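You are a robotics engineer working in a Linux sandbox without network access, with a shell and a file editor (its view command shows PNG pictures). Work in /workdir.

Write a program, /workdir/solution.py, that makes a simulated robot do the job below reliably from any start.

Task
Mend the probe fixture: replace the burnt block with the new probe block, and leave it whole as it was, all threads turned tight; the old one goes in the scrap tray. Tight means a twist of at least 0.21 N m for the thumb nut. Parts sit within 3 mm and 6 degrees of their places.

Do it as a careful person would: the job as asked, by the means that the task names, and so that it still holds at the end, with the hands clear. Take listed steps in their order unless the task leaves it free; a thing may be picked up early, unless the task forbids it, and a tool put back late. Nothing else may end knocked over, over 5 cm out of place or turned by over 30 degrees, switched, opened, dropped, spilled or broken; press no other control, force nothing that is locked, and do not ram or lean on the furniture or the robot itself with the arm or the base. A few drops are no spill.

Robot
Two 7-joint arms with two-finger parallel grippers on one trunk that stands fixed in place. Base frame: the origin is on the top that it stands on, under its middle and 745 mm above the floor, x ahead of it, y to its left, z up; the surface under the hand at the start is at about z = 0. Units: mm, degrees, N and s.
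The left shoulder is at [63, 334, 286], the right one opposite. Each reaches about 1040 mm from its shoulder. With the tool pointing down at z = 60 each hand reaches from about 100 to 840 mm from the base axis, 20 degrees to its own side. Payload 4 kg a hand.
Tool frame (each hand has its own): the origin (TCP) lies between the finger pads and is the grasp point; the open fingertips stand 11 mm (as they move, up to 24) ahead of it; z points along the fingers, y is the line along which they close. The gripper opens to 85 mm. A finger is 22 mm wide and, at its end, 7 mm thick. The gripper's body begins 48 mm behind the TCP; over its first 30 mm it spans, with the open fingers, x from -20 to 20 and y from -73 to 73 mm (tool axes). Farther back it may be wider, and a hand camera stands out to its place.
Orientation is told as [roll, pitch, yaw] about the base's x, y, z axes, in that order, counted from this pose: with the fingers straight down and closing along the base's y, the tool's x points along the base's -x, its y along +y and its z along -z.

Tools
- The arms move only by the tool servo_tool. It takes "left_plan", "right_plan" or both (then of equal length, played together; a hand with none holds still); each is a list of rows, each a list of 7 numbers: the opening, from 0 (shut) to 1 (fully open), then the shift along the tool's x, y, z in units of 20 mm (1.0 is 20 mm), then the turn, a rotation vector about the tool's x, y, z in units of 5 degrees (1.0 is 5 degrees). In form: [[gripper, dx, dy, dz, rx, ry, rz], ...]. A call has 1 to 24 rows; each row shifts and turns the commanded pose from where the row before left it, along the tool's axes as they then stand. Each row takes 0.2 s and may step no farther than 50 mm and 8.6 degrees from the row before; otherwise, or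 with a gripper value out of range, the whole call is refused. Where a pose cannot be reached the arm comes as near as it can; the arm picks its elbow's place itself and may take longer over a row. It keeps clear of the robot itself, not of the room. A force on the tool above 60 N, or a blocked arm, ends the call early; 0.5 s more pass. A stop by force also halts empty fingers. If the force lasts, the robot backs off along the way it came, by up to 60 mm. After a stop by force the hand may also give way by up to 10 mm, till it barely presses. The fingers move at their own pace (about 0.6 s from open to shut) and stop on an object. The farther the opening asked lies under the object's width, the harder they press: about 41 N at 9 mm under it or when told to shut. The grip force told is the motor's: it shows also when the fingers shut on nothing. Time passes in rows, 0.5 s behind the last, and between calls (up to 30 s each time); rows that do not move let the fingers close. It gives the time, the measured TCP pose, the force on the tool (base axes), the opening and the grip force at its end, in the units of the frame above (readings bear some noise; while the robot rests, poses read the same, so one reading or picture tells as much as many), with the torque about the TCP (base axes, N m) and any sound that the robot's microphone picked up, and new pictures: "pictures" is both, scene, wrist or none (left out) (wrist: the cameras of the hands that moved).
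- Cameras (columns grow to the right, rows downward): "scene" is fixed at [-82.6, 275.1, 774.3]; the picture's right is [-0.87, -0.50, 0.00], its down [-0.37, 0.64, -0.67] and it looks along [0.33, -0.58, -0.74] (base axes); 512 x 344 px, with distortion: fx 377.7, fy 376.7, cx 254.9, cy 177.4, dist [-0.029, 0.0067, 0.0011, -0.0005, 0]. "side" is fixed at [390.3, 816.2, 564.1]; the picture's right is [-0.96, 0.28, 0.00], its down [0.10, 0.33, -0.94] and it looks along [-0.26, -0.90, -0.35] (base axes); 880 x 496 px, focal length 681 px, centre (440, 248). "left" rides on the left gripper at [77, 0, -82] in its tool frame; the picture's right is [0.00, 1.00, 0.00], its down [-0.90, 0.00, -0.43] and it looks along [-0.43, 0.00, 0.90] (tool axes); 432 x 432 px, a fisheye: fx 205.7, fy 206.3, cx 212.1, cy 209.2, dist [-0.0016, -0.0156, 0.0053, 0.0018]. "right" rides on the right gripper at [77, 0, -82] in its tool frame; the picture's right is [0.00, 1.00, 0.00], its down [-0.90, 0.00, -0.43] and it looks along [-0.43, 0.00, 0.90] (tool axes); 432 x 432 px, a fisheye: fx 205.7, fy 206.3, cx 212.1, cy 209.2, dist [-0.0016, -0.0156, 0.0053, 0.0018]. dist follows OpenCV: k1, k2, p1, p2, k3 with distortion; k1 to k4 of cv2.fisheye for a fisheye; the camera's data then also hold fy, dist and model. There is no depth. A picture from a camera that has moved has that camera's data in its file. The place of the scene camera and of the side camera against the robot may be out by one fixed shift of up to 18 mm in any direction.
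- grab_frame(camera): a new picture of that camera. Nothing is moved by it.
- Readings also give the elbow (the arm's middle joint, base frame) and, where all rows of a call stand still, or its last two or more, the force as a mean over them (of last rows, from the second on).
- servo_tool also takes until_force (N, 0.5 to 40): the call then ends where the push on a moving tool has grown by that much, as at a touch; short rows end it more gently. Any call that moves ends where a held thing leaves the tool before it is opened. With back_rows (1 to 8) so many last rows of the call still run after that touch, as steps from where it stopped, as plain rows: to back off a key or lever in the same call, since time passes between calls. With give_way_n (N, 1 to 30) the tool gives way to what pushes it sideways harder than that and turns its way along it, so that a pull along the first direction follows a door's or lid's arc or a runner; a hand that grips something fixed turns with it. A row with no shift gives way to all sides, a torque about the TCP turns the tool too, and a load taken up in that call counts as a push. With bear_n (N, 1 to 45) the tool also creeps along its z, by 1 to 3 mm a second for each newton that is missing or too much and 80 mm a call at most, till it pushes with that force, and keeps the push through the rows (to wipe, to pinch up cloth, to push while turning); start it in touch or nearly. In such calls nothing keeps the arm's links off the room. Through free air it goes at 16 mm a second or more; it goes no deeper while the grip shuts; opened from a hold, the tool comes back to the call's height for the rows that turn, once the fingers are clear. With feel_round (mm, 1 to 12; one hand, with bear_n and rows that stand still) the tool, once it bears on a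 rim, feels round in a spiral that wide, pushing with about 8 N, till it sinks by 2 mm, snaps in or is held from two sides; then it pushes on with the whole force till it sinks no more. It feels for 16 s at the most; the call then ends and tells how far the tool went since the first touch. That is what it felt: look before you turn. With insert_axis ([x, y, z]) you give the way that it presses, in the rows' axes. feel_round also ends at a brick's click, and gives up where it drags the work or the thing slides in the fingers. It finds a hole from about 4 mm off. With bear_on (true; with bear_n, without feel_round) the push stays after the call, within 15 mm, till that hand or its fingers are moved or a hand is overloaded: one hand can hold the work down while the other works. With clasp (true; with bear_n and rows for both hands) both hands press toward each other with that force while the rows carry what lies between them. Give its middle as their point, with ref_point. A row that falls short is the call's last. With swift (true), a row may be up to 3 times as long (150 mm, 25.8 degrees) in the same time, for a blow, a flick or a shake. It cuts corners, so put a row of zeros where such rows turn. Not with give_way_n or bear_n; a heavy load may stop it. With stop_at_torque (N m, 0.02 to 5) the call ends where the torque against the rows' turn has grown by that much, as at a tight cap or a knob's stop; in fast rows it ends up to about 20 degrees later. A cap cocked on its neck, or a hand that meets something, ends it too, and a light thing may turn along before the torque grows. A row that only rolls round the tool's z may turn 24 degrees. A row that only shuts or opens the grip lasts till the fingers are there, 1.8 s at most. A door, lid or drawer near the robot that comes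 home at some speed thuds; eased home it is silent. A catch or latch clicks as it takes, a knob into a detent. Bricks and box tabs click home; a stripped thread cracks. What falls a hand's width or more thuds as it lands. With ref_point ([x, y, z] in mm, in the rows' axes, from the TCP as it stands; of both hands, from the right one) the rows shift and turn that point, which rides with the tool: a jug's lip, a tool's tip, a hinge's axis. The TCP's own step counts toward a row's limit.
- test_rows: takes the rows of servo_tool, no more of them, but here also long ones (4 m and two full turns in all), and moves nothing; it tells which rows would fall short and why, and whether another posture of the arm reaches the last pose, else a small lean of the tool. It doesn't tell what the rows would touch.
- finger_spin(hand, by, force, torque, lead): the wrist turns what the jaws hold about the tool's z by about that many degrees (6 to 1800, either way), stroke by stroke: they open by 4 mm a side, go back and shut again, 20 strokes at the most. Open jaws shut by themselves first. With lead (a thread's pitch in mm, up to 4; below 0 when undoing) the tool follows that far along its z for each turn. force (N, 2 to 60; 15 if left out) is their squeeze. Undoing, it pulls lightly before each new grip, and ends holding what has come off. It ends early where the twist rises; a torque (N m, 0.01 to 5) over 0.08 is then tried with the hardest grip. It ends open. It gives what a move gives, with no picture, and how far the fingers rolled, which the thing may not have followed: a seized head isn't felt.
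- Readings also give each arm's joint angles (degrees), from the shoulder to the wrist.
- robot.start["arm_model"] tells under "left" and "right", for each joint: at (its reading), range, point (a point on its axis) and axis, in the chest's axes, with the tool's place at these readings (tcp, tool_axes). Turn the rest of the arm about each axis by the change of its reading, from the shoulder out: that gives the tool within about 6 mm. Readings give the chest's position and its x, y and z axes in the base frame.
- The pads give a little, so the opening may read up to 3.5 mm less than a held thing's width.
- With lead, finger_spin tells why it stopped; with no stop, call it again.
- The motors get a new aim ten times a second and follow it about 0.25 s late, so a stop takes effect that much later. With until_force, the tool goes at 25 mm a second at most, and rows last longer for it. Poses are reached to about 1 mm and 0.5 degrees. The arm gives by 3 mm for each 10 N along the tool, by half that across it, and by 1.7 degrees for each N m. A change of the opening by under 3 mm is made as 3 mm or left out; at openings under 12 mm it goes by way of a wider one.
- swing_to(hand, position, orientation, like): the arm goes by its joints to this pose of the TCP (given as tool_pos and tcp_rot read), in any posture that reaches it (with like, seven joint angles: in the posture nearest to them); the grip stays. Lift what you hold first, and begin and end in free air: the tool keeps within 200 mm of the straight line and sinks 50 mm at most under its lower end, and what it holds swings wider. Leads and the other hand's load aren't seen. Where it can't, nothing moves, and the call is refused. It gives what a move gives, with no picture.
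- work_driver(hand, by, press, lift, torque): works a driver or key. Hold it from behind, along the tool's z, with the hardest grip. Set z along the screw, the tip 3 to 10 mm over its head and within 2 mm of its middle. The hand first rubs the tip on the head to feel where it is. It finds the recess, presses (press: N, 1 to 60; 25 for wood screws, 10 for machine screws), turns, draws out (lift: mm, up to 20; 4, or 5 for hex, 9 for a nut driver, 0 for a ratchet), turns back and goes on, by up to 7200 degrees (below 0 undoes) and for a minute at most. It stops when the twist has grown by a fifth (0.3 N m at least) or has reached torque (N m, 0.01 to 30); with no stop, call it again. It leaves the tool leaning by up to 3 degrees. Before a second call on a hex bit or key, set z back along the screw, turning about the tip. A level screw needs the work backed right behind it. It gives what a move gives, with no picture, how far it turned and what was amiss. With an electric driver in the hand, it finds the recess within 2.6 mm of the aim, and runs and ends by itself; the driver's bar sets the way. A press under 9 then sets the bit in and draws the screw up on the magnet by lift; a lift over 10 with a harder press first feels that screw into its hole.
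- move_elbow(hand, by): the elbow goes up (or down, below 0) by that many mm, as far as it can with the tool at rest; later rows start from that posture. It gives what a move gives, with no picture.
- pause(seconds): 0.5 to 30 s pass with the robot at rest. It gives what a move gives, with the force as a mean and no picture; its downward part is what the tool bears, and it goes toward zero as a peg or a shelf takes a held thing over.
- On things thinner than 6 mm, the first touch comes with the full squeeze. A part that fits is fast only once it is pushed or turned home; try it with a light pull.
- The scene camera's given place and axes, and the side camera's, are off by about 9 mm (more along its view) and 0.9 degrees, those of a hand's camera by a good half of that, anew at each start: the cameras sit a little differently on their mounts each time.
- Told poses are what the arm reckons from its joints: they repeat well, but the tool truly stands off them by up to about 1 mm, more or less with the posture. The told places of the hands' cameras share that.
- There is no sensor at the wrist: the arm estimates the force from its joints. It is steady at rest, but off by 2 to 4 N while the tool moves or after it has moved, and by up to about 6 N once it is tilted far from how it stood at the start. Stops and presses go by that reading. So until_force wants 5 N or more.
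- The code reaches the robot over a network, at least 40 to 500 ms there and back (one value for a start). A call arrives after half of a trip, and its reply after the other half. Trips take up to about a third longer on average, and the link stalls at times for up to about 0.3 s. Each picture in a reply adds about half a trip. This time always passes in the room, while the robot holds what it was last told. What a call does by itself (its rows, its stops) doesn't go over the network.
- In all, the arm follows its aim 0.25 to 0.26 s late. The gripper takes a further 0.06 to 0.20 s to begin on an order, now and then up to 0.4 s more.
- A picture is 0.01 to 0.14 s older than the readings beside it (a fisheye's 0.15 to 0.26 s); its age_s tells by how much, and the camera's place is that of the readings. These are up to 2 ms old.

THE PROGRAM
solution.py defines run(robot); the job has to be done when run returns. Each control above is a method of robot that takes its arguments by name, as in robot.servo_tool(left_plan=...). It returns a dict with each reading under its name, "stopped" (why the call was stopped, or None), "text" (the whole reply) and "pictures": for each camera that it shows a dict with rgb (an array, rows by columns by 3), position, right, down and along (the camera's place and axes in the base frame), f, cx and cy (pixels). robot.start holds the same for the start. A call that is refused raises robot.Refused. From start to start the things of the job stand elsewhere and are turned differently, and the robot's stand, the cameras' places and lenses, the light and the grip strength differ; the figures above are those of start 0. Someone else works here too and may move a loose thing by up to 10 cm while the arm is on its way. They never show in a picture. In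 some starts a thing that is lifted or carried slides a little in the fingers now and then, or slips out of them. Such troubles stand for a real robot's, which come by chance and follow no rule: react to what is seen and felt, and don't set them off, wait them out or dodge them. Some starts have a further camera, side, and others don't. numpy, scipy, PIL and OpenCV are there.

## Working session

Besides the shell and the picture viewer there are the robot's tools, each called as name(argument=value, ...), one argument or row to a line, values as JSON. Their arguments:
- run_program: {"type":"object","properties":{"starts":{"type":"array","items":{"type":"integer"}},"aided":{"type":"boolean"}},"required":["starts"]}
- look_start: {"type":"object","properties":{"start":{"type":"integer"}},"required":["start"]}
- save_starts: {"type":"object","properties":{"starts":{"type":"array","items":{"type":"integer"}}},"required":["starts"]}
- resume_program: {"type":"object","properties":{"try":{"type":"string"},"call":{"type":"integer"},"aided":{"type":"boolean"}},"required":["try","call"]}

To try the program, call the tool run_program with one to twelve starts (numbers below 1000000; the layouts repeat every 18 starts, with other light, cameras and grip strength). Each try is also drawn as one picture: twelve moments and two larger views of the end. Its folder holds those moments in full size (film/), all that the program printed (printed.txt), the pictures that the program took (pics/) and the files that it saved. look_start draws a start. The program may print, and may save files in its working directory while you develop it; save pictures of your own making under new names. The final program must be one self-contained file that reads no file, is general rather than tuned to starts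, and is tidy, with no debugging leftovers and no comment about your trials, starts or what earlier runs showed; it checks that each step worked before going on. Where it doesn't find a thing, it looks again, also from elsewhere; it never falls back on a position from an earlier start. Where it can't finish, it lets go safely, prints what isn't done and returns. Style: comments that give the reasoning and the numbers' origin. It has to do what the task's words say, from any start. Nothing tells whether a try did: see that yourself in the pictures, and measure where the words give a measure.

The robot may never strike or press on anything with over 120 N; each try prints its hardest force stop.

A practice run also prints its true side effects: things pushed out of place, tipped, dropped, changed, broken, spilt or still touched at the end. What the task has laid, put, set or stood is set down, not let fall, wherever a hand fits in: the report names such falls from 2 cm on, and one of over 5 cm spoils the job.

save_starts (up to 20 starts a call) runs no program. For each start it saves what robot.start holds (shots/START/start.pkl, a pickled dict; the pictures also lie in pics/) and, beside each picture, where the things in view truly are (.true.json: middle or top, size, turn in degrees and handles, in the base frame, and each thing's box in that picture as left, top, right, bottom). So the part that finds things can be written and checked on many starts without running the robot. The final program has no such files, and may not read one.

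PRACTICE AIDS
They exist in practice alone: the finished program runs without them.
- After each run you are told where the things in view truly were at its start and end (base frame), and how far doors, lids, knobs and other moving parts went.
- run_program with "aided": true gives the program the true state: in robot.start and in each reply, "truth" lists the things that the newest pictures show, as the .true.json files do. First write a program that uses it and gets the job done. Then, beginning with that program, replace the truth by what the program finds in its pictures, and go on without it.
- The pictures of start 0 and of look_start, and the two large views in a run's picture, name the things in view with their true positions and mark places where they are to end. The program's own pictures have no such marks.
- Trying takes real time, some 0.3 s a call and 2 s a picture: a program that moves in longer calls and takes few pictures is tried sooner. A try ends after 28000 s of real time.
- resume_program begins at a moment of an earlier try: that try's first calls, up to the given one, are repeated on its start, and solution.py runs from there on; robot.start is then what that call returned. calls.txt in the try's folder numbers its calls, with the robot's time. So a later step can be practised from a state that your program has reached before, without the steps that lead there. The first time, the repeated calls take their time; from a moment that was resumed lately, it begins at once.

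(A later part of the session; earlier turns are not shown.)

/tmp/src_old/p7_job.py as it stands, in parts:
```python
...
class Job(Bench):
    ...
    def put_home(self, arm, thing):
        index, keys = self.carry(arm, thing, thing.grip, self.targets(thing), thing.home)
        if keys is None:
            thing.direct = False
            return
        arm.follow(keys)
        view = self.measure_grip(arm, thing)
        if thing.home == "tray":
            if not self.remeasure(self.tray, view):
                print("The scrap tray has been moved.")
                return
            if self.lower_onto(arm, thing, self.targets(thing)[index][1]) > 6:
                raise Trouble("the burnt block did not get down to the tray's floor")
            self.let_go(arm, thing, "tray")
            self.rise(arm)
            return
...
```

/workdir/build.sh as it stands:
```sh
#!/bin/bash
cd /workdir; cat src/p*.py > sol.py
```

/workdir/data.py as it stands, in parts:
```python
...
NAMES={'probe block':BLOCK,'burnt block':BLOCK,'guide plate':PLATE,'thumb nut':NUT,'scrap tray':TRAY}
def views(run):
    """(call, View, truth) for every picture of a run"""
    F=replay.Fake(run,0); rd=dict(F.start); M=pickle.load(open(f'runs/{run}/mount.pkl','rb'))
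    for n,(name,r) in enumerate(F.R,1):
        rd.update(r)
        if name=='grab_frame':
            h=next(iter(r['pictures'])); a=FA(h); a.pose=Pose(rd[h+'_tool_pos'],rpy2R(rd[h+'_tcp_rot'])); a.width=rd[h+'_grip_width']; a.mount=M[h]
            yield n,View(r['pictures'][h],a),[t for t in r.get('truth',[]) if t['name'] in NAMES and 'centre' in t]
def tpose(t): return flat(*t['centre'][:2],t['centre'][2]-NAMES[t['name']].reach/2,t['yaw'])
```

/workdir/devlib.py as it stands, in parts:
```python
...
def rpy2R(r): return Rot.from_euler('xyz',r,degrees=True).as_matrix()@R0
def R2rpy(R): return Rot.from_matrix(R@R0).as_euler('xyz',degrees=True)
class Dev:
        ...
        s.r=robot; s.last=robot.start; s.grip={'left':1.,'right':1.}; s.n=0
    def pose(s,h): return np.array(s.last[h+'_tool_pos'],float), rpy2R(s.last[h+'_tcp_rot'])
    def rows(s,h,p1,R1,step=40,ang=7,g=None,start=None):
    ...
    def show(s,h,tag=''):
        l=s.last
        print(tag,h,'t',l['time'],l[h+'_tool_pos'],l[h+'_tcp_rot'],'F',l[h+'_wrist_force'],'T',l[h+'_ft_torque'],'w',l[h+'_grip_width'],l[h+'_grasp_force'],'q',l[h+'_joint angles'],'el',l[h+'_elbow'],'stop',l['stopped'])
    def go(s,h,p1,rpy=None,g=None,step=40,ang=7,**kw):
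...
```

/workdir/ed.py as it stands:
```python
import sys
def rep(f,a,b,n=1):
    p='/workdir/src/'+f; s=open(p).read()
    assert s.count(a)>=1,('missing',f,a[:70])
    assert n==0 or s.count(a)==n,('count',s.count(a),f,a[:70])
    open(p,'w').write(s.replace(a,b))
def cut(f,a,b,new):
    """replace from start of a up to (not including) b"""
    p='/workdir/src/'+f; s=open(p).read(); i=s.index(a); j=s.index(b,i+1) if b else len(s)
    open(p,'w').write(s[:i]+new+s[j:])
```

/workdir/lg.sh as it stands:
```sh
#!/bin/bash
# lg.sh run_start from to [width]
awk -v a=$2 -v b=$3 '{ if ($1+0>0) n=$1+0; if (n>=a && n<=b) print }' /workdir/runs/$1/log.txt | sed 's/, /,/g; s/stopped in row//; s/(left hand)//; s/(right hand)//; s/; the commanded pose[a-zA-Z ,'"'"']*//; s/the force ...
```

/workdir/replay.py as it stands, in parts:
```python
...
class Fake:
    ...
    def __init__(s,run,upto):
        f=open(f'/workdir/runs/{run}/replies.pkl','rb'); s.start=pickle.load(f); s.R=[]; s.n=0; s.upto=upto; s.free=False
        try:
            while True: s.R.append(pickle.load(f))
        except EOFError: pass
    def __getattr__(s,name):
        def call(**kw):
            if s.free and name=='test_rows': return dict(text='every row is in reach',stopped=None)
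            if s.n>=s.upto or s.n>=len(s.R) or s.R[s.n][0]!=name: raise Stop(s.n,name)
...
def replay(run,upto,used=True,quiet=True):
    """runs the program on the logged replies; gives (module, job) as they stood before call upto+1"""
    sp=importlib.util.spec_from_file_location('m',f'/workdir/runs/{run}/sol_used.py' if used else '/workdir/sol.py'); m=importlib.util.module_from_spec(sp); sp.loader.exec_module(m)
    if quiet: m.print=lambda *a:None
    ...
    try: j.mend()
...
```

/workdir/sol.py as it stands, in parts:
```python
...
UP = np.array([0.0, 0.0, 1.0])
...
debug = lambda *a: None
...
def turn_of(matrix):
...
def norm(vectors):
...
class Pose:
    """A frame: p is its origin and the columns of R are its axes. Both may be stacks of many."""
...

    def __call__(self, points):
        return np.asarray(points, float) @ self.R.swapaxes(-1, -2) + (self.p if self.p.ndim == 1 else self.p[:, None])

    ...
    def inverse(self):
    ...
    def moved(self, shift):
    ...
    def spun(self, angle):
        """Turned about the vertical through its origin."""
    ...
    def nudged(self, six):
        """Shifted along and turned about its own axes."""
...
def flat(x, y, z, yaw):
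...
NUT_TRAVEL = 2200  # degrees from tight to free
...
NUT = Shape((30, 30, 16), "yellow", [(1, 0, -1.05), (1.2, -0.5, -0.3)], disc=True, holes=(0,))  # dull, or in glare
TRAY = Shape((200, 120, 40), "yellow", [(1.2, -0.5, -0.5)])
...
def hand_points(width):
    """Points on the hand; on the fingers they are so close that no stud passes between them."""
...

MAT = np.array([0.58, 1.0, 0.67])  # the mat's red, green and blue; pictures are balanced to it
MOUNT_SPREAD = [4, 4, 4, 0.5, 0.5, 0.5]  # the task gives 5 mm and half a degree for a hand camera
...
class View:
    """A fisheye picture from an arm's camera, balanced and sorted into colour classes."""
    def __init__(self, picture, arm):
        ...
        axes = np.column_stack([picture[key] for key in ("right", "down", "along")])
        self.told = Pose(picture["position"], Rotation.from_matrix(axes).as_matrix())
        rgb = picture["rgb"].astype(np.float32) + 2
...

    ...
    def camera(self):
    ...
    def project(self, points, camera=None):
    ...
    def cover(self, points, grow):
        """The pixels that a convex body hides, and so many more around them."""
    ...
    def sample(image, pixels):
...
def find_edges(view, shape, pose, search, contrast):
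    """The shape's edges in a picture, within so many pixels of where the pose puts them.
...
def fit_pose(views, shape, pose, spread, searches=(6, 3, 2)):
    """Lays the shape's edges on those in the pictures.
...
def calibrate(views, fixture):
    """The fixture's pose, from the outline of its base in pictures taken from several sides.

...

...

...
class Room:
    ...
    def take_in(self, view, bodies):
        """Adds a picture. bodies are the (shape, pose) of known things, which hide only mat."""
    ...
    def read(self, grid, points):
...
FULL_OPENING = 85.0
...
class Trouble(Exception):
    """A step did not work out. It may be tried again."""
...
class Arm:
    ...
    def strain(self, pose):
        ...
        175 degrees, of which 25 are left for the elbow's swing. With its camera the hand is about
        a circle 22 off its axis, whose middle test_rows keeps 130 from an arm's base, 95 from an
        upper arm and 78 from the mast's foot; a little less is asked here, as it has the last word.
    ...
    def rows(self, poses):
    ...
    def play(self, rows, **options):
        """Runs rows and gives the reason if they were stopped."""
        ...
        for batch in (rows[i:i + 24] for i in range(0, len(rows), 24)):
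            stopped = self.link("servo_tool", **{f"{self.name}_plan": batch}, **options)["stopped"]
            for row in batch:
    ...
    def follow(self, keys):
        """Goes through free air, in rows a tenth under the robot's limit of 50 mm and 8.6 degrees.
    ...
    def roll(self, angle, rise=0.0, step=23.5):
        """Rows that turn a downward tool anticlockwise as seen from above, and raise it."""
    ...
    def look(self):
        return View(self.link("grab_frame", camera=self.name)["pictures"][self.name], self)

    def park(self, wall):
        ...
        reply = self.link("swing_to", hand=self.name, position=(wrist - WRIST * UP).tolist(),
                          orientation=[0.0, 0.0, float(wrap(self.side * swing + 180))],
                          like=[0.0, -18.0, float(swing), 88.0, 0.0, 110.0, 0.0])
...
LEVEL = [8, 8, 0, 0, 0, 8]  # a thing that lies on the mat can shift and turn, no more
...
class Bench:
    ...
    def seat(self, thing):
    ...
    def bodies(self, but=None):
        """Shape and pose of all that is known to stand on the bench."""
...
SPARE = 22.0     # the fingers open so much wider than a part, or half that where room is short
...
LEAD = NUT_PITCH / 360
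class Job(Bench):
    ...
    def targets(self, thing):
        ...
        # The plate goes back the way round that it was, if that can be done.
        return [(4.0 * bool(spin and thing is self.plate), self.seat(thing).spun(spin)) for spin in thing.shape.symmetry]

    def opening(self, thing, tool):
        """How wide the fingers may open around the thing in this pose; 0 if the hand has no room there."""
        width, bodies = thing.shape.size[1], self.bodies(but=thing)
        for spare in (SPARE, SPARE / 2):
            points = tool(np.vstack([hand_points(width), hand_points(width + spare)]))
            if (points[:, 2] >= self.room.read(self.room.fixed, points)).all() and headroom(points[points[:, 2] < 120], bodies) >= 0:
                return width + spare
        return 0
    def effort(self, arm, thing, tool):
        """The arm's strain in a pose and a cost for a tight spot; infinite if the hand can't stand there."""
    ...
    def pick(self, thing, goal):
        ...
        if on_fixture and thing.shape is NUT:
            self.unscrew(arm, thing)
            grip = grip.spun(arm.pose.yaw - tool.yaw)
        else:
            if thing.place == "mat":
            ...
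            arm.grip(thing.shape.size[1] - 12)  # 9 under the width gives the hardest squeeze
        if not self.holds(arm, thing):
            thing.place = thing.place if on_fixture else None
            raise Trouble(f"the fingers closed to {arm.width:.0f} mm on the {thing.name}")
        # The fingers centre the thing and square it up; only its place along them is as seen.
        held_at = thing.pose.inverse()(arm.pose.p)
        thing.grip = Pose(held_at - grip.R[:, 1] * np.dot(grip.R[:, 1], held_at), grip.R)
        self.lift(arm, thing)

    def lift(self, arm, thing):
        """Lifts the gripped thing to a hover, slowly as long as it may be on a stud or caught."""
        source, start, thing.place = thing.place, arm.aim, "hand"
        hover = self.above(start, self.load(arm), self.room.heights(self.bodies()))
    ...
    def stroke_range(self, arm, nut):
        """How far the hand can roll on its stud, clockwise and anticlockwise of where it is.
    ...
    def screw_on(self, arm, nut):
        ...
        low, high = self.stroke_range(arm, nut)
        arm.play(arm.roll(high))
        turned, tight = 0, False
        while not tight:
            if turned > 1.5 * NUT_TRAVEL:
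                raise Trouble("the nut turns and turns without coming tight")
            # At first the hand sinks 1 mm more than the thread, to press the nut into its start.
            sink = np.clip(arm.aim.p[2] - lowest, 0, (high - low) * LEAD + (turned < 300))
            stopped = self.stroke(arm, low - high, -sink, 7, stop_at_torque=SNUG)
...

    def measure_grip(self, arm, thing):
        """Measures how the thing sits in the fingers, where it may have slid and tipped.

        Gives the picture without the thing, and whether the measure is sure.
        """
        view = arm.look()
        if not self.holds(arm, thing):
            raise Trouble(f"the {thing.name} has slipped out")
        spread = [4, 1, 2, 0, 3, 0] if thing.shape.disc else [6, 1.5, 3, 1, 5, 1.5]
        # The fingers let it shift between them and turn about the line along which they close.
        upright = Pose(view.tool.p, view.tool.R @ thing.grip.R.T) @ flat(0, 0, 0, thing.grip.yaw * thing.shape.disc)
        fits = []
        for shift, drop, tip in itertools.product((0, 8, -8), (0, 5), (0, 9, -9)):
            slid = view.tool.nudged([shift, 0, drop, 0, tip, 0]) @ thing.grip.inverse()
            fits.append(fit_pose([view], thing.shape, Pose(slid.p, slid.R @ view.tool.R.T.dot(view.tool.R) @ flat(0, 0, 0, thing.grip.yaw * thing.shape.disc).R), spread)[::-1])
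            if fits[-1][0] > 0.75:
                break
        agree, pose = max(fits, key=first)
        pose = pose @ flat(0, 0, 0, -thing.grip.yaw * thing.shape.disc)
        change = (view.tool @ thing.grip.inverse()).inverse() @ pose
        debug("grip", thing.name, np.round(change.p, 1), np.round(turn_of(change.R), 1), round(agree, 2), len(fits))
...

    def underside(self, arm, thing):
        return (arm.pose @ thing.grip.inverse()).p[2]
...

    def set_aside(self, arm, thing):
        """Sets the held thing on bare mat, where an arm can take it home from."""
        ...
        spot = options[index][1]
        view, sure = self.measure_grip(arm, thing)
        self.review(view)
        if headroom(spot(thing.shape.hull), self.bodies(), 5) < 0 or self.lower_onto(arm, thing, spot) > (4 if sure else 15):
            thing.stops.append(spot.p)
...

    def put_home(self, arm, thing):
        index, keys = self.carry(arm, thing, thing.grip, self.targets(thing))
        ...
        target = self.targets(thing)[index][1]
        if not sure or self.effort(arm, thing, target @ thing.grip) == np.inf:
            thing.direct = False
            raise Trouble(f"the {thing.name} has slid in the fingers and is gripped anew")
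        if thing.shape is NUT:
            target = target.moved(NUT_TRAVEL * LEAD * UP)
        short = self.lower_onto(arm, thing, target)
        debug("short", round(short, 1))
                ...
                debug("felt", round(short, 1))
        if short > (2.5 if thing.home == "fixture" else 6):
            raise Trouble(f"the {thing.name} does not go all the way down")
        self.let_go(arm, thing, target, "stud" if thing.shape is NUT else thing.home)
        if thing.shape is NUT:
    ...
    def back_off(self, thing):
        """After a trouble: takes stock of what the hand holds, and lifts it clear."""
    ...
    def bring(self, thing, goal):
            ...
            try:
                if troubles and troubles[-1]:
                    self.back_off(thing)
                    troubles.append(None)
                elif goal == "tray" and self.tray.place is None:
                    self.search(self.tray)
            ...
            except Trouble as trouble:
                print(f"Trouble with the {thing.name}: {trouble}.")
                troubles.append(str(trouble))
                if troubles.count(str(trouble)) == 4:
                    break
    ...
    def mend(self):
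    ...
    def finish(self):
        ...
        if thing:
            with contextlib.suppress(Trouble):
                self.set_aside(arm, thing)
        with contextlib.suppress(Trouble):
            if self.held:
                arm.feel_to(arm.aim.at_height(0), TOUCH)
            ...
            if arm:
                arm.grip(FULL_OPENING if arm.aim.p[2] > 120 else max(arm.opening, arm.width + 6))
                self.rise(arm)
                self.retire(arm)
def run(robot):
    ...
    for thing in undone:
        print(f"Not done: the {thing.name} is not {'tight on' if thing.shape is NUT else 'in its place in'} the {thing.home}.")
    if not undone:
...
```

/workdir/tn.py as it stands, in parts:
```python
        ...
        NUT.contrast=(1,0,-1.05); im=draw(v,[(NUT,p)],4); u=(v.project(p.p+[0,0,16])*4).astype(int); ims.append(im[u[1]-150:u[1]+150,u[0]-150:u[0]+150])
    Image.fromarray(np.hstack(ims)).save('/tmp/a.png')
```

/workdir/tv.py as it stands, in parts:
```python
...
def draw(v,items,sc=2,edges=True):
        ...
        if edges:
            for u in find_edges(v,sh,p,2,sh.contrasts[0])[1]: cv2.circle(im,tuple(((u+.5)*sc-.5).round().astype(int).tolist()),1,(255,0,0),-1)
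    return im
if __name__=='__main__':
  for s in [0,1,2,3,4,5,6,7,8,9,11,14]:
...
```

```bash
cd /workdir; cat > /tmp/e3.py <<'E'
import sys; sys.path.insert(0,'/workdir')
from ed import *
f='p7_job.py'
rep(f,'''            self.unscrew(arm, thing)
            grip = grip.spun(arm.pose.yaw - tool.yaw)
''','''            self.unscrew(arm, thing)
''')
cut(f,'''        if not self.holds(arm, thing):
            thing.place = thing.place if on_fixture else None''','    def lift(self','''        if not self.holds(arm, thing):
            thing.place = None
            raise Trouble(f"the fingers closed to {arm.width:.0f} mm on the {thing.name}")
        held = thing.pose.inverse() @ arm.pose
        if thing.shape.disc:  # from here on a nut's axes are the hand's
            held, grip = (flat(0, 0, 0, -pose.yaw) @ pose for pose in (held, grip))
        # The fingers centre the thing and square it up; only its place along them is as seen.
        thing.grip = Pose(held.p * [1, 0, 1], grip.R)
        self.lift(arm, thing)

''')
cut(f,'    def measure_grip(self','    def underside','''    def measure_grip(self, arm, thing):
        """Measures how the thing sits in the fingers. Gives the picture, with the thing left out."""
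        view = arm.look()
        if not self.holds(arm, thing):
            raise Trouble(f"the {thing.name} has slipped out")
        spread = [4, 1, 2, 0, 3, 0] if thing.shape.disc else [6, 1.5, 3, 1, 5, 1.5]
        fits = []
        # The fingers let it slide between them and tip about the line along which they close.
        for shift, drop, tip in itertools.product((0, 8, -8), (0, 5), (0, 9, -9)):
            fits.append(fit_pose([view], thing.shape, view.tool.nudged([shift, 0, drop, 0, tip, 0]) @ thing.grip.inverse(), spread))
            if fits[-1][1] > 0.75:
                break
        pose, agree = max(fits, key=lambda fit: fit[1])
        change = (view.tool @ thing.grip.inverse()).inverse() @ pose; debug("grip", thing.name, np.round(change.p, 1), np.round(turn_of(change.R), 1), round(agree, 2), len(fits))
        if agree > 0.5:
            thing.grip = pose.inverse() @ view.tool
        view.clear &= ~view.cover((view.tool @ thing.grip.inverse())(thing.shape.hull), 4)
        return view

''')
rep(f,'''        view, sure = self.measure_grip(arm, thing)
        self.review(view)
''','''        self.review(self.measure_grip(arm, thing))
''')
rep(f,'> (4 if sure else 15):','> 7:  # the plate is 10 thick')
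rep(f,'        view, sure = self.measure_grip(arm, thing)\n','        view = self.measure_grip(arm, thing)\n')
rep(f,'        if not sure or self.effort(','        if self.effort(')
rep(f,'''        if thing.shape is NUT:
            target = target.moved(NUT_TRAVEL * LEAD * UP)
''','')
rep(f,'''        return [(4.0 * bool(spin and thing is self.plate), self.seat(thing).spun(spin)) for spin in thing.shape.symmetry]''',
'''        home = self.seat(thing).moved(NUT_TRAVEL * LEAD * UP * (thing.shape is NUT))
        return [(4.0 * bool(spin and thing is self.plate), home.spun(spin)) for spin in thing.shape.symmetry]''')
rep(f,'''else 6):
            raise Trouble(f"the {thing.name} does not go all the way down")''','''else 6):
            thing.direct = False
            raise Trouble(f"the {thing.name} does not go all the way down and is gripped anew")''')
rep(f,'''        width, bodies = thing.shape.size[1], self.bodies(but=thing)
        for spare in (SPARE, SPARE / 2):
            points = tool(np.vstack([hand_points(width), hand_points(width + spare)]))
''','''        width, bodies = thing.shape.size[1], self.bodies(but=thing)
        tool = tool.moved(2 * UP * (thing.place == "hand"))  # a measured grip may be out by that much
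        for spare in (SPARE, SPARE / 2):
            points = tool(np.vstack([hand_points(width), hand_points(width + spare)]))
''')
rep(f,'''        arm.play(arm.roll(high))
        turned, tight = 0, False
''','''        arm.play(arm.roll(high))
        arm.grip(NUT.size[1] - 7)
        if not self.holds(arm, nut):
            nut.place = None
            raise Trouble("the nut has not stayed on its stud")
        turned, tight = 0, False
''')
rep(f,'''                if troubles and troubles[-1]:
                    self.back_off(thing)
                    troubles.append(None)
                elif goal == "tray"''','''                if goal == "tray"''')
rep(f,'''                troubles.append(str(trouble))
''','''                with contextlib.suppress(Trouble):
                    self.back_off(thing)
                troubles.append(str(trouble))
''')
rep(f,'''                arm.grip(FULL_OPENING if arm.aim.p[2] > 120 else max(arm.opening, arm.width + 6))
''','')
rep(f,'''is not {'tight on' if thing.shape is NUT else 'in its place in'} the {thing.home}.")''','''has not been {'tightened' if thing.shape is NUT else 'put in its place'}.")''')
E
python /tmp/e3.py; ./build.sh
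cat > spy.py <<'E'
import sys, os, time, pickle, builtins, traceback, random, numpy as np
class Spy:
    def __init__(s,robot):
        s.r=robot; s.start=robot.start; s.Refused=robot.Refused; s.f=open('log.txt','w'); s.n=0; s.t=0; s.truth={}; s.rp=open('replies.pkl','wb'); pickle.dump(dict(robot.start),s.rp)
        s.drop=0; s.job=None; s.dropped={}; s.rng=random.Random(os.getcwd()); s.only=''; s.most=2
    def log(s,*a): s.f.write(' '.join(map(str,a))+'\n'); s.f.flush()
    def inject(s,name,kw,fr):
        """dev only: opens the fingers in mid-carry, to collect falls for testing the recovery"""
        th=s.job and s.job.held
        if not(s.drop and th and name=='servo_tool' and fr[-1]=='follow' and len(fr)==2 and fr[0] in('put_home','set_aside')) or s.only not in th.name: return None
        k=next(k for k in kw if k.endswith('plan')); rows=kw[k]; key=(id(th),fr[0])
        if len(rows)<4 or s.dropped.get(key,0)>=s.most or s.rng.random()>s.drop: return None
        s.dropped[key]=s.dropped.get(key,0)+1
        # a row near the fixture is the more telling
        a=s.job.active; p=a.aim; w=[]
        for r in rows:
            p=p.nudged(np.multiply(r[1:],[20,20,20,5,5,5])); w.append(1+4*(np.linalg.norm((p.p-s.job.fixture.p)[:2])<130))
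        i=s.rng.choices(range(len(rows)),w)[0]; i=max(i-1,0); o=(th.shape.size[1]+6)/85
        new=rows[:i]+[[o]+r[1:] for r in rows[i:i+2]]
        s.r.servo_tool(**{k:new}); r=dict(s.r.servo_tool(**{k:[[o,0,0,0,0,0,0]]}))
        r[k[:-5]+'_grip_width']=th.shape.size[1]-12; r['stopped']='INJECTED drop %d'%sum(s.dropped.values()); return r
    def __getattr__(s,name):
        def call(**kw):
            s.n+=1; fr=[f.name for f in traceback.extract_stack()[:-1] if f.filename.endswith('sol.py') and not f.name.startswith('<') and f.name not in('__call__','run','mend','bring','play')]
            try: r=s.inject(name,kw,fr) or getattr(s.r,name)(**kw)
            except s.Refused as e: s.log(s.n,name,'REFUSED',e); raise
            pickle.dump((name,r),s.rp); s.rp.flush()
            h='left' if 'left_plan' in kw or 'left' in (kw.get('camera'),kw.get('hand')) else 'right'
            o={k:v for k,v in kw.items() if not k.endswith('plan') and k not in('camera','hand','position','orientation','like')}
            if name=='test_rows':
                if 'every row' not in r['text']: s.log(s.n,'/'.join(fr),'TEST',r['text'][:260].replace('\n',' '))
            else:
                s.t=r.get('time',s.t)
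                tr=''
                if 'truth' in r:
                    for t in r['truth']:
                        if 'centre' in t and name=='grab_frame' and t['name'][:5] in('thumb','guide','probe','burnt','scrap'):
                            tr+=f" {t['name'].split()[0]}{t['centre']}{t['yaw']:.0f}/{t['tilt']}".replace(', ',',').replace('.0,',',').replace('.0]',']')
                snd=[f'{k}={v}' for k,v in r.items() if 'sound' in k or 'heard' in k]
                s.log(s.n,s.t,'/'.join(fr),h[0],len(kw.get(h+'_plan',[])),o or '',r.get(h+'_tool_pos'),r.get(h+'_tcp_rot'),'F',r.get(h+'_wrist_force'),'Tz',r.get(h+'_ft_torque',[0,0,0])[2],'w',r.get(h+'_grip_width'),'STOP '+r['stopped'] if r['stopped'] else '',*snd,tr)
            return r
        return call
def dev(robot,quiet=True,body=None,drop=0,only='',most=2):
    sys.path.insert(0,'/workdir'); import shutil; shutil.copy('/workdir/sol.py','sol_used.py'); import sol
    spy=Spy(robot); spy.drop,spy.only,spy.most=drop,only,most; t0=time.time(); notes=[]
    def pr(*a):
        m=' '.join(map(str,a)); spy.log('##',m)
        if (not quiet or m.startswith(('Trouble','Not','The fixture','Giving')) or 'moved' in m) and 'INJECTED' not in m: notes.append(f'[{spy.n}] '+m.replace('Trouble with the ','')[:110])
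    sol.print=pr; sol.debug=lambda *a: spy.log('#.',*a)
    init=sol.Job.__init__
    def i2(self,r): init(self,r); spy.job=self
    sol.Job.__init__=i2
    try: (body or sol.run)(spy)
    except Exception: spy.log(traceback.format_exc()); notes.append(traceback.format_exc()[-500:])
    j=spy.job; pickle.dump({a.name:a.mount for a in j.arms},open('mount.pkl','wb'))
    builtins.print('\n'.join(notes[:3]+notes[3:][-3:] if quiet else notes)); builtins.print('sim',spy.t,'real',round(time.time()-t0),'injected',sum(spy.dropped.values()))
E
cat > mock.py <<'E'
# kinematic mock without pictures: planning only. State comes from a replay of an old run.
import sys,time,pickle,replay,numpy as np,sol
from sol import *
from devlib import R2rpy,rpy2R
class Mock:
    class Refused(Exception): pass
    def __init__(s,rd): s.start=dict(rd); s.rd=dict(rd); s.job=None; s.path=0
    def test_rows(s,**k): return dict(text='every row is in reach',stopped=None)
    def swing_to(s,hand,position,orientation,like): s.rd[hand+'_tool_pos']=position; s.rd[hand+'_tcp_rot']=orientation; return {**s.rd,'stopped':None}
    def servo_tool(s,**k):
        h='left' if 'left_plan' in k else 'right'; p=Pose(s.rd[h+'_tool_pos'],rpy2R(s.rd[h+'_tcp_rot']))
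        for r in k[h+'_plan']: p=p.nudged(np.multiply(r[1:],[20,20,20,5,5,5]))
        s.rd[h+'_tool_pos']=p.p.tolist(); s.rd[h+'_tcp_rot']=R2rpy(p.R).tolist(); s.rd[h+'_grip_width']=85*r[0]; return {**s.rd,'stopped':None}
class J(Job):
    def look(s,arm): return None
    def calibrate(s,arm): arm.calibrated=True
    def remeasure_fixture(s,v): pass
    def review(s,v): pass
    def remeasure(s,t,v): return True
    def measure_grip(s,a,t): pass
    def holds(s,a,t): return True
    def unscrew(s,a,n): print('   range',s.stroke_range(a,n))
    def screw_on(s,a,n): print('   range',s.stroke_range(a,n)); n.pose=s.seat(n); n.place='fixture'
    def lower_onto(s,a,t,target): a.follow([target@t.grip]); return 0
    def let_go(s,a,t,pose,place): Job.let_go(s,a,t,pose,place); print('  ',t.name,a.name,place,np.round(t.pose.p[:2]),round(t.pose.yaw),'lean',round(180-a.pose.tilt),'t',round(time.time()-T0))
    def survey(s): pass
def make(run,n):
    m,o=replay.replay(run,n); j=J(Mock(o.link.readings))
    cv=lambda p:p and Pose(p.p,p.R)
    j.fixture=cv(o.fixture); j.room.seen,j.room.pale=o.room.seen,o.room.pale
    for a,b in zip(j.things,o.things): a.pose,a.place=cv(b.pose),b.place
    for t in (*j.nuts,j.plate,j.burnt): t.pose,t.place=j.seat(t),'fixture'
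    v=View(o.link.robot.start['pictures']['left'],j.arms[0]); v.clear[:]=False; j.room.take_in(v,j.bodies()); j.room.take_in=lambda *a:None
    for a,b in zip(j.arms,o.arms): a.parked=b.parked
    j.active=j.arms[o.active.name=='right']; j.active.calibrated=True
    return j
if __name__=='__main__':
    sol.fit_pose=lambda v,sh,p,*a:(p,1)
    for run,n in zip(sys.argv[1::2],sys.argv[2::2]):
        j=make(run,int(n)); T0=time.time(); print(run); sol.print=lambda *a: print(*a) if 'Trouble' in a[0] else None
        try: j.mend()
        except Trouble as t: print('FAIL',t)
E
grep -n "pick/look" runs/019_start{1,9,8}/log.txt | awk -F: '!s[$1]++' | cut -c1-60; time python mock.py 019_start1 25 019_start9 25 2>&1 | tail -50
```

```text
runs/019_start1/log.txt:57:65 64.0 pick/look/look l 0  None 
runs/019_start9/log.txt:23:30 57.7 pick/look/look l 0  None 
runs/019_start8/log.txt:23:30 49.7 pick/look/look l 0  None 
019_start1
   range (np.float64(0.0), np.float64(150.0))
   thumb nut left mat [  64. -168.] -90 lean 0 t 1
   range (np.float64(-76.73048044180211), np.float64(103.26951955819789))
   thumb nut left mat [288.  40.] -60 lean 0 t 2
   guide plate left mat [368.  72.] 120 lean 0 t 4
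   burnt block left mat [176. -56.] 45 lean 0 t 6
   burnt block right tray [ 151. -554.] -68 lean 10 t 7
   probe block left fixture [ 186. -266.] 90 lean 0 t 8
   guide plate left fixture [ 186. -266.] 90 lean 0 t 9
   thumb nut left stud [ 186. -328.] -90 lean 0 t 9
   range (np.float64(0.0), np.float64(150.0))
   thumb nut left stud [ 187. -204.] -90 lean 0 t 10
   range (np.float64(-76.73048044180211), np.float64(103.26951955819789))
019_start9
   range (np.float64(-81.11655702466155), np.float64(98.88344297533845))
   thumb nut left mat [  32. -168.] -90 lean 0 t 1
   range (np.float64(-77.38728787616799), np.float64(102.61271212383201))
   thumb nut left mat [ 112. -184.] -90 lean 0 t 2
   guide plate left mat [336. 440.] -75 lean 0 t 4
   burnt block left tray [ 215. -309.] 77 lean 0 t 5
   probe block right fixture [129. -15.] 90 lean 0 t 5
   guide plate left fixture [129. -15.] 90 lean 0 t 6
   thumb nut left stud [129. -77.] -90 lean 0 t 7
   range (np.float64(-81.11655702466152), np.float64(98.88344297533848))
   thumb nut left stud [129.  47.] -90 lean 0 t 8
   range (np.float64(-77.38728787616799), np.float64(102.61271212383201))
real	0m24.690s
user	0m24.668s
sys	0m0.200s
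```

```bash
cd /workdir; cat > solution.py <<'E'
import sys; sys.path.insert(0,'/workdir')
import spy
def run(robot): spy.dev(robot,drop=0.5)
E
```

```text
(no output)
```

run_program(
  starts=[1,4,8,9],
  aided=true,
)

```text
start 1: the program ran to its end; ended at 88 s after 152 calls; force stops 0; side effects: none; picture: runs/020_start1/film.png
truly, at the start (base frame, mm): probe block middle [152.0, 46.0, 15.0], turned 51.0 degrees; guide plate middle [177.0, -265.0, 45.0], turned -90.0 degrees; thumb nut middle [177.0, -203.0, 58.0], turned -90.0 degrees; thumb nut middle [177.0, -327.0, 58.0], turned -90.0 degrees; burnt block middle [177.0, -265.0, 39.0], turned -90.0 degrees; scrap tray top [129.0, -573.0, 4.0], turned -62.0 degrees; leaflet middle [371.0, -310.0, 133.0], turned -81.0 degrees; small probe carton middle [547.0, 155.0, 50.0], turned -86.0 degrees; small pin carton middle [537.0, -765.0, 50.0], turned -89.0 degrees
truly, at the end (base frame, mm): probe block middle [152.0, 46.0, 15.0], turned 51.0 degrees; guide plate middle [177.0, -265.0, 45.0], turned -90.0 degrees; thumb nut middle [177.0, -203.0, 58.0], turned -90.0 degrees; thumb nut middle [177.0, -327.0, 58.0], turned -90.0 degrees; burnt block middle [177.0, -265.0, 39.0], turned -90.0 degrees; scrap tray top [129.0, -573.0, 4.0], turned -62.0 degrees; long red sleeve middle [165.0, 361.0, 20.0], turned -90.0 degrees; long red sleeve middle [129.0, 361.0, 20.0], turned -90.0 degrees; leaflet middle [386.0, 565.0, 133.0], turned -90.0 degrees; small probe carton middle [547.0, 155.0, 50.0], turned -86.0 degrees
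[65] thumb nut: no hand can take the thumb nut off the fixture.
[92] thumb nut: no hand can take the thumb nut off the fixture.
[119] thumb nut: no hand can take the thumb nut off the fixture.
[148] Giving up: the thumb nut could not be brought to the mat.
[152] Not done: the burnt block has not been put in its place.
[152] Not done: the probe block has not been put in its place.
sim 87.8 real 143 injected 0

start 4: the program ran to its end; ended at 51 s after 30 calls; force stops 0; side effects: none; picture: runs/020_start4/film.png
truly, at the start (base frame, mm): probe block middle [250.0, 361.0, 15.0], turned -3.0 degrees; guide plate middle [177.0, 135.0, 45.0], turned -90.0 degrees; thumb nut middle [177.0, 197.0, 58.0], turned -90.0 degrees; thumb nut middle [177.0, 73.0, 58.0], turned -90.0 degrees; burnt block middle [177.0, 135.0, 39.0], turned -90.0 degrees; scrap tray top [118.0, -132.0, 4.0], turned -93.0 degrees; leaflet middle [467.0, 78.0, 133.0], turned -102.0 degrees; small probe carton middle [547.0, 555.0, 50.0], turned -86.0 degrees; scrap tray middle [118.0, -132.0, 20.0], turned -93.0 degrees
truly, at the end (base frame, mm): probe block middle [250.0, 361.0, 15.0], turned -3.0 degrees; guide plate middle [177.0, 135.0, 45.0], turned -90.0 degrees; thumb nut middle [177.0, 197.0, 58.0], turned -90.0 degrees; thumb nut middle [177.0, 73.0, 58.0], turned -90.0 degrees; burnt block middle [177.0, 135.0, 39.0], turned -90.0 degrees; scrap tray top [118.0, -132.0, 4.0], turned -93.0 degrees; scrap tray middle [118.0, -132.0, 20.0], turned -93.0 degrees; leaflet middle [467.0, 78.0, 133.0], turned -102.0 degrees
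^^^^^^^^^^^^^^^^^^^^^^^^^^^^^^^^^^^^
  File "/workdir/sol.py", line 376, in fit_pose
    fits = [fit_edges(views, shape, pose, spread, searches, contrast) for contrast in shape.contrasts]
            ~~~~~~~~~^^^^^^^^^^^^^^^^^^^^^^^^^^^^^^^^^^^^^^^^^^^^^^^^
  File "/workdir/sol.py", line 384, in fit_edges
    for search in [zoom * searches[0]] * (zoom > 1.2) + list(searches):
                  ~~~~~~~~~~~~~~~~~~~~~^~~~~~~~~~~~~~
TypeError: can't multiply sequence by non-int of type 'numpy.bool'

sim 51.3 real 32 injected 0

start 8: the program ran to its end; ended at 143 s after 54 calls; force stops 0; side effects: pf nut is still touched; picture: runs/020_start8/film.png
truly, at the start (base frame, mm): probe block middle [46.0, 114.0, 15.0], turned -166.0 degrees; guide plate middle [177.0, -65.0, 45.0], turned -90.0 degrees; thumb nut middle [177.0, -3.0, 58.0], turned -90.0 degrees; thumb nut middle [177.0, -127.0, 58.0], turned -90.0 degrees; burnt block middle [177.0, -65.0, 39.0], turned -90.0 degrees; scrap tray top [197.0, -371.0, 4.0], turned -95.0 degrees; small pin carton middle [537.0, -565.0, 50.0], turned -89.0 degrees; leaflet middle [372.0, 10.0, 133.0], turned -73.0 degrees; scrap tray middle [197.0, -371.0, 20.0], turned -95.0 degrees
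truly, at the end (base frame, mm): probe block middle [46.0, 114.0, 15.0], turned -166.0 degrees; guide plate middle [177.0, -65.0, 45.0], turned -90.0 degrees; thumb nut middle [177.0, -3.0, 58.0], turned -90.0 degrees; thumb nut middle [64.0, -168.0, 34.0], turned -136.0 degrees; burnt block middle [177.0, -65.0, 39.0], turned -90.0 degrees; scrap tray top [197.0, -371.0, 4.0], turned -95.0 degrees; scrap tray middle [197.0, -371.0, 20.0], turned -95.0 degrees; leaflet middle [372.0, 10.0, 133.0], turned -73.0 degrees
^^^^^^^^^^^^^^^^^^^^^^^^^^^^^^^^^^^^
  File "/workdir/sol.py", line 376, in fit_pose
    fits = [fit_edges(views, shape, pose, spread, searches, contrast) for contrast in shape.contrasts]
            ~~~~~~~~~^^^^^^^^^^^^^^^^^^^^^^^^^^^^^^^^^^^^^^^^^^^^^^^^
  File "/workdir/sol.py", line 384, in fit_edges
    for search in [zoom * searches[0]] * (zoom > 1.2) + list(searches):
                  ~~~~~~~~~~~~~~~~~~~~~^~~~~~~~~~~~~~
TypeError: can't multiply sequence by non-int of type 'numpy.bool'

sim 142.4 real 94 injected 0

start 9: the program ran to its end; ended at 176 s after 78 calls; force stops 0; side effects: none; picture: runs/020_start9/film.png
truly, at the start (base frame, mm): probe block middle [73.0, 166.0, 15.0], turned 47.0 degrees; guide plate middle [127.0, -15.0, 45.0], turned -90.0 degrees; thumb nut middle [127.0, 47.0, 58.0], turned -90.0 degrees; thumb nut middle [127.0, -77.0, 58.0], turned -90.0 degrees; burnt block middle [127.0, -15.0, 39.0], turned -90.0 degrees; scrap tray top [212.0, -315.0, 4.0], turned -103.0 degrees; small pin carton middle [487.0, -515.0, 50.0], turned -89.0 degrees; leaflet middle [346.0, 55.0, 133.0], turned -103.0 degrees; scrap tray middle [212.0, -315.0, 20.0], turned -103.0 degrees
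truly, at the end (base frame, mm): probe block middle [73.0, 166.0, 15.0], turned 47.0 degrees; guide plate middle [127.0, -15.0, 45.0], turned -90.0 degrees; thumb nut middle [127.0, 47.0, 58.0], turned -90.0 degrees; thumb nut middle [119.0, -203.0, 8.0], turned 157.0 degrees; burnt block middle [127.0, -15.0, 39.0], turned -90.0 degrees; scrap tray top [212.0, -315.0, 4.0], turned -103.0 degrees; scrap tray middle [212.0, -315.0, 20.0], turned -103.0 degrees; leaflet middle [346.0, 55.0, 133.0], turned -103.0 degrees
^^^^^^^^^^^^^^^^^^^^^^^^^^^^^^^^^^^^
  File "/workdir/sol.py", line 376, in fit_pose
    fits = [fit_edges(views, shape, pose, spread, searches, contrast) for contrast in shape.contrasts]
            ~~~~~~~~~^^^^^^^^^^^^^^^^^^^^^^^^^^^^^^^^^^^^^^^^^^^^^^^^
  File "/workdir/sol.py", line 384, in fit_edges
    for search in [zoom * searches[0]] * (zoom > 1.2) + list(searches):
                  ~~~~~~~~~~~~~~~~~~~~~^~~~~~~~~~~~~~
TypeError: can't multiply sequence by non-int of type 'numpy.bool'

sim 175.7 real 112 injected 1
```

```bash
cd /workdir; python - <<'E'
from ed import *
rep('p3_vision.py','    for search in [zoom * searches[0]] * (zoom > 1.2) + list(searches):','    for search in (zoom * searches[0], *searches) if zoom > 1.2 else searches:')
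E
./build.sh; ./lg.sh 020_start1 24 66 230 | awk 'NR<14 || NR>36'
```

```text
24 43.4 survey/calibrate/watch/follow l 24  [218.3,-266.0,144.4] [-0.1,-0.1,38.4] F [-2.0,0.2,-2.2] Tz -0.01 w 85.2  
25 46.4 survey/calibrate/watch/follow l 12  [186.5,-265.8,145.1] [-0.2,0.0,-29.8] F [-0.8,-0.1,-1.3] Tz 0.09 w 85.2  
26 46.4 survey/calibrate/watch/look/look l 0  None None F None Tz 0 w None   probe[152,46,15]51/0 guide[177,-265,45]-90/0 thumb[177,-203,58]-90/0 thumb[177,-327,58]-90/0 burnt[177,-265,39]-90/0 scrap[129,-573,20]-62/0
#. calibrated left 4 0.86 [ 3.3  1.   8.  -0.3  0.8 -0. ] [ 176.8 -264.4    0. ]
27 pick/approach/route/way/obstacle TEST left : row 1,2,3,4 (row 1: the arm would meet the other arm; short by 25.0 mm and 36.0 degrees; no clear posture reaches the last pose from here; it does with the tool turned by [-8.0,13.0,
28 pick/approach/route/way/obstacle TEST left : row 1,2,3,4 (row 1: the arm would meet the other arm; short by 28.0 mm and 51.0 degrees; no clear posture reaches the last pose from here; it does with the tool turned by [-8.0,13.0,
29 pick/approach/route/way/obstacle TEST left : row 1,2,3,4 (row 1: the arm would meet the other arm; short by 22.0 mm and 37.0 degrees; no clear posture reaches the last pose from here; it does with the tool turned by [-8.0,13.0,
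30 pick/approach/route/way/obstacle TEST left : row 1,2,3,4 (row 1: the arm would meet the other arm; short by 25.0 mm and 52.0 degrees; no clear posture reaches the last pose from here; it does with the tool turned by [-8.0,13.0,
31 pick/approach/route/way/obstacle TEST left : row 3,4 (row 3: the arm would meet the robot's body; short by 26.0 mm and 7.0 degrees; no clear posture reaches the last pose from here; it does with the tool turned by [-8.0,13.0,0.
32 pick/approach/route/way/obstacle TEST left : row 1,2,3,4 (row 1: the arm would meet the other arm; short by 27.0 mm and 43.0 degrees; another posture of the arm reaches the last pose)
33 pick/approach/route/way/obstacle TEST left : row 1,2,3,4 (row 1: the arm would meet the other arm; short by 24.0 mm and 44.0 degrees; another posture of the arm reaches the last pose)
34 pick/approach/route/way/obstacle TEST left : row 1,2,3,4,5 (row 1: the arm would meet the other arm; short by 8.0 mm and 27.0 degrees; another posture of the arm reaches the last pose)
36 pick/approach/carry/way/obstacle TEST left : row 6,7,8,9 (row 6: the arm would meet the robot's body; short by 40.0 mm and 12.0 degrees; another posture of the arm reaches the last pose)
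60 pick/approach/route/way/obstacle TEST left : row 1,2,3,4 (row 1: the arm would meet the other arm; short by 18.0 mm and 49.0 degrees; another posture of the arm reaches the last pose)
61 pick/approach/route/way/obstacle TEST left : row 1,2,3,4,5,6 (row 1: the arm would meet the other arm; short by 6.0 mm and 38.0 degrees; no clear posture reaches the last pose from here; it does with the tool turned by [-14.0,-
62 pick/approach/route/way/obstacle TEST left : row 1,2,3,4,5 (row 1: the arm would meet the other arm; short by 8.0 mm and 27.0 degrees; no clear posture reaches the last pose from here; it does with the tool turned by [-14.0,-4.
63 pick/approach/route/way/obstacle TEST left : row 1,2,3,4,5 (row 1: the arm would meet the other arm; short by 7.0 mm and 28.0 degrees; no clear posture reaches the last pose from here; it does with the tool turned by [-14.0,-4.
64 pick/approach/route/way/obstacle TEST left : row 1,2,3,4,5 (row 1: the arm would meet the other arm; short by 20.0 mm and 22.0 degrees; no clear posture reaches the last pose from here; it does with the tool turned by [-14.0,-4
65 pick/approach/route/way/obstacle TEST left : row 1,2,3,4,5 (row 1: the arm would meet the other arm; short by 18.0 mm and 23.0 degrees; no clear posture reaches the last pose from here; it does with the tool turned by [-14.0,-4
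## Trouble with the thumb nut: no hand can take the thumb nut off the fixture.
66 58.5 back_off/grip l 2  [186.7,-265.8,144.9] [-0.2,0.1,-29.8] F [-1.1,-0.1,-1.4] Tz 0.07 w 52.4  
```

```bash
cd /workdir; cat > tfit.py <<'E'
from data import *
import collections
rng=np.random.default_rng(0); S=collections.defaultdict(list)
for run in sys.argv[1:]:
    for n,v,T in views(run):
        for t in T:
            sh=NAMES[t['name']]; P=tpose(t); d=norm(P.p-v.camera.p)
            if abs(P.p[2])>1 and sh is not TRAY or t['tilt']>1 or d>330 or n<25: continue
            if sh is TRAY: P=flat(*t['centre'][:2],0,t['yaw'])
            if v.sample(v.clear,v.project(P(sh.inner))).mean()<0.5: continue
            p,a=fit_pose([v],sh,P.nudged([*rng.normal(size=2)*1.5,0,0,0,rng.normal()*1.5]),LEVEL)
            q,b=fit_pose([v],sh,P.nudged([25,0,0,0,0,0]),LEVEL)
            S[t['name']].append((a,norm(p.p-P.p),b if norm(q.p-P.p)>5 else 0))
            if a<0.6 and d<250: print(run,n,t['name'],round(d),round(a,2),round(norm(p.p-P.p),1))
for k,x in S.items():
    x=np.array(x); print(k,len(x),'agree',np.round(np.percentile(x[:,0],[0,10,50]),2),'err',np.round(np.percentile(x[x[:,0]>.6,1],[50,90,100]),1),'false',np.round(np.percentile(x[:,2],[50,90,100]),2))
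E
python tfit.py 019_start1 019_start3 019_start5 019_start8 019_start9 2>&1 | tail -30
```

```text
019_start1 235 thumb nut 140 0.52 0.5
019_start1 238 thumb nut 230 0.52 0.9
019_start1 242 thumb nut 140 0.48 0.5
019_start1 245 thumb nut 230 0.52 0.9
019_start1 249 thumb nut 140 0.48 0.1
019_start1 252 thumb nut 229 0.55 1.3
019_start1 256 thumb nut 140 0.5 0.2
019_start1 259 thumb nut 230 0.52 0.8
019_start1 263 thumb nut 141 0.5 0.6
019_start1 266 thumb nut 230 0.55 2.2
019_start1 270 thumb nut 139 0.5 0.2
019_start1 273 thumb nut 229 0.55 1.6
019_start1 277 thumb nut 139 0.48 0.4
019_start1 280 thumb nut 230 0.55 1.6
019_start1 284 thumb nut 139 0.5 0.3
019_start1 287 thumb nut 230 0.55 0.7
019_start3 139 thumb nut 242 0.0 1.9
019_start3 169 burnt block 144 0.5 2.1
019_start3 172 burnt block 124 0.42 1.7
019_start3 178 scrap tray 151 0.5 4.3
019_start5 178 burnt block 153 0.5 1.0
019_start5 181 burnt block 135 0.36 1.0
019_start5 187 scrap tray 158 0.5 1.8
019_start8 87 scrap tray 218 0.4 0.8
019_start8 121 scrap tray 164 0.0 6.8
scrap tray 10 agree [0.   0.08 0.58] err [1.1 2.5 2.9] false [0.   0.07 0.37]
thumb nut 135 agree [0.   0.52 1.  ] err [1.5 2.4 4.8] false [0.   0.   0.31]
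probe block 41 agree [0.72 0.94 1.  ] err [1.  2.3 3.8] false [0.15 0.26 0.39]
burnt block 10 agree [0.36 0.41 0.82] err [1.2 1.8 2. ] false [0.21 0.28 0.28]
guide plate 20 agree [0.76 0.85 1.  ] err [0.7 2.6 5.6] false [0.13 0.22 0.26]
```

```bash
cd /workdir; cat > show.py <<'E'
from data import *
def show(items,out='/tmp/a.png',sc=1.25):
    ims=[]
    for run,n,name in items:
        for k,v,T in views(run):
            if k==n:
                t=min([t for t in T if t['name'].startswith(name)],key=lambda t:norm(np.array(t['centre'])-v.tool.p)); sh=NAMES[t['name']]; P=tpose(t)
                if sh is TRAY: P=flat(*t['centre'][:2],0,t['yaw'])
                p,a=fit_pose([v],sh,P,LEVEL); im=draw(v,[(sh,p)],sc); cv2.putText(im,f'{run} {n} {a:.2f}',(5,15),0,.5,(255,255,0)); ims.append(im)
    while len(ims)%3: ims.append(ims[0]*0)
    Image.fromarray(np.vstack([np.hstack(ims[i:i+3]) for i in range(0,len(ims),3)])).save(out)
if __name__=='__main__':
    a=sys.argv[1:]; show([(a[i],int(a[i+1]),a[i+2]) for i in range(0,len(a),3)])
E
python - <<'E'
import re
s=open('/workdir/tv.py').read()
s=s.replace("for u in find_edges(v,sh,p,2,sh.contrasts[0])[1]: cv2","e=find_edges(v,sh,p,2,sh.contrasts[0])\n            for u in e.pixels[e.found]: cv2")
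s=s[:s.index("if __name__")]
open('/workdir/tv.py','w').write(s)
E
python show.py 019_start1 235 thumb 019_start3 169 burnt 019_start5 181 burnt 019_start3 178 scrap 019_start8 87 scrap 019_start8 121 scrap
```

```text
(no output)
```

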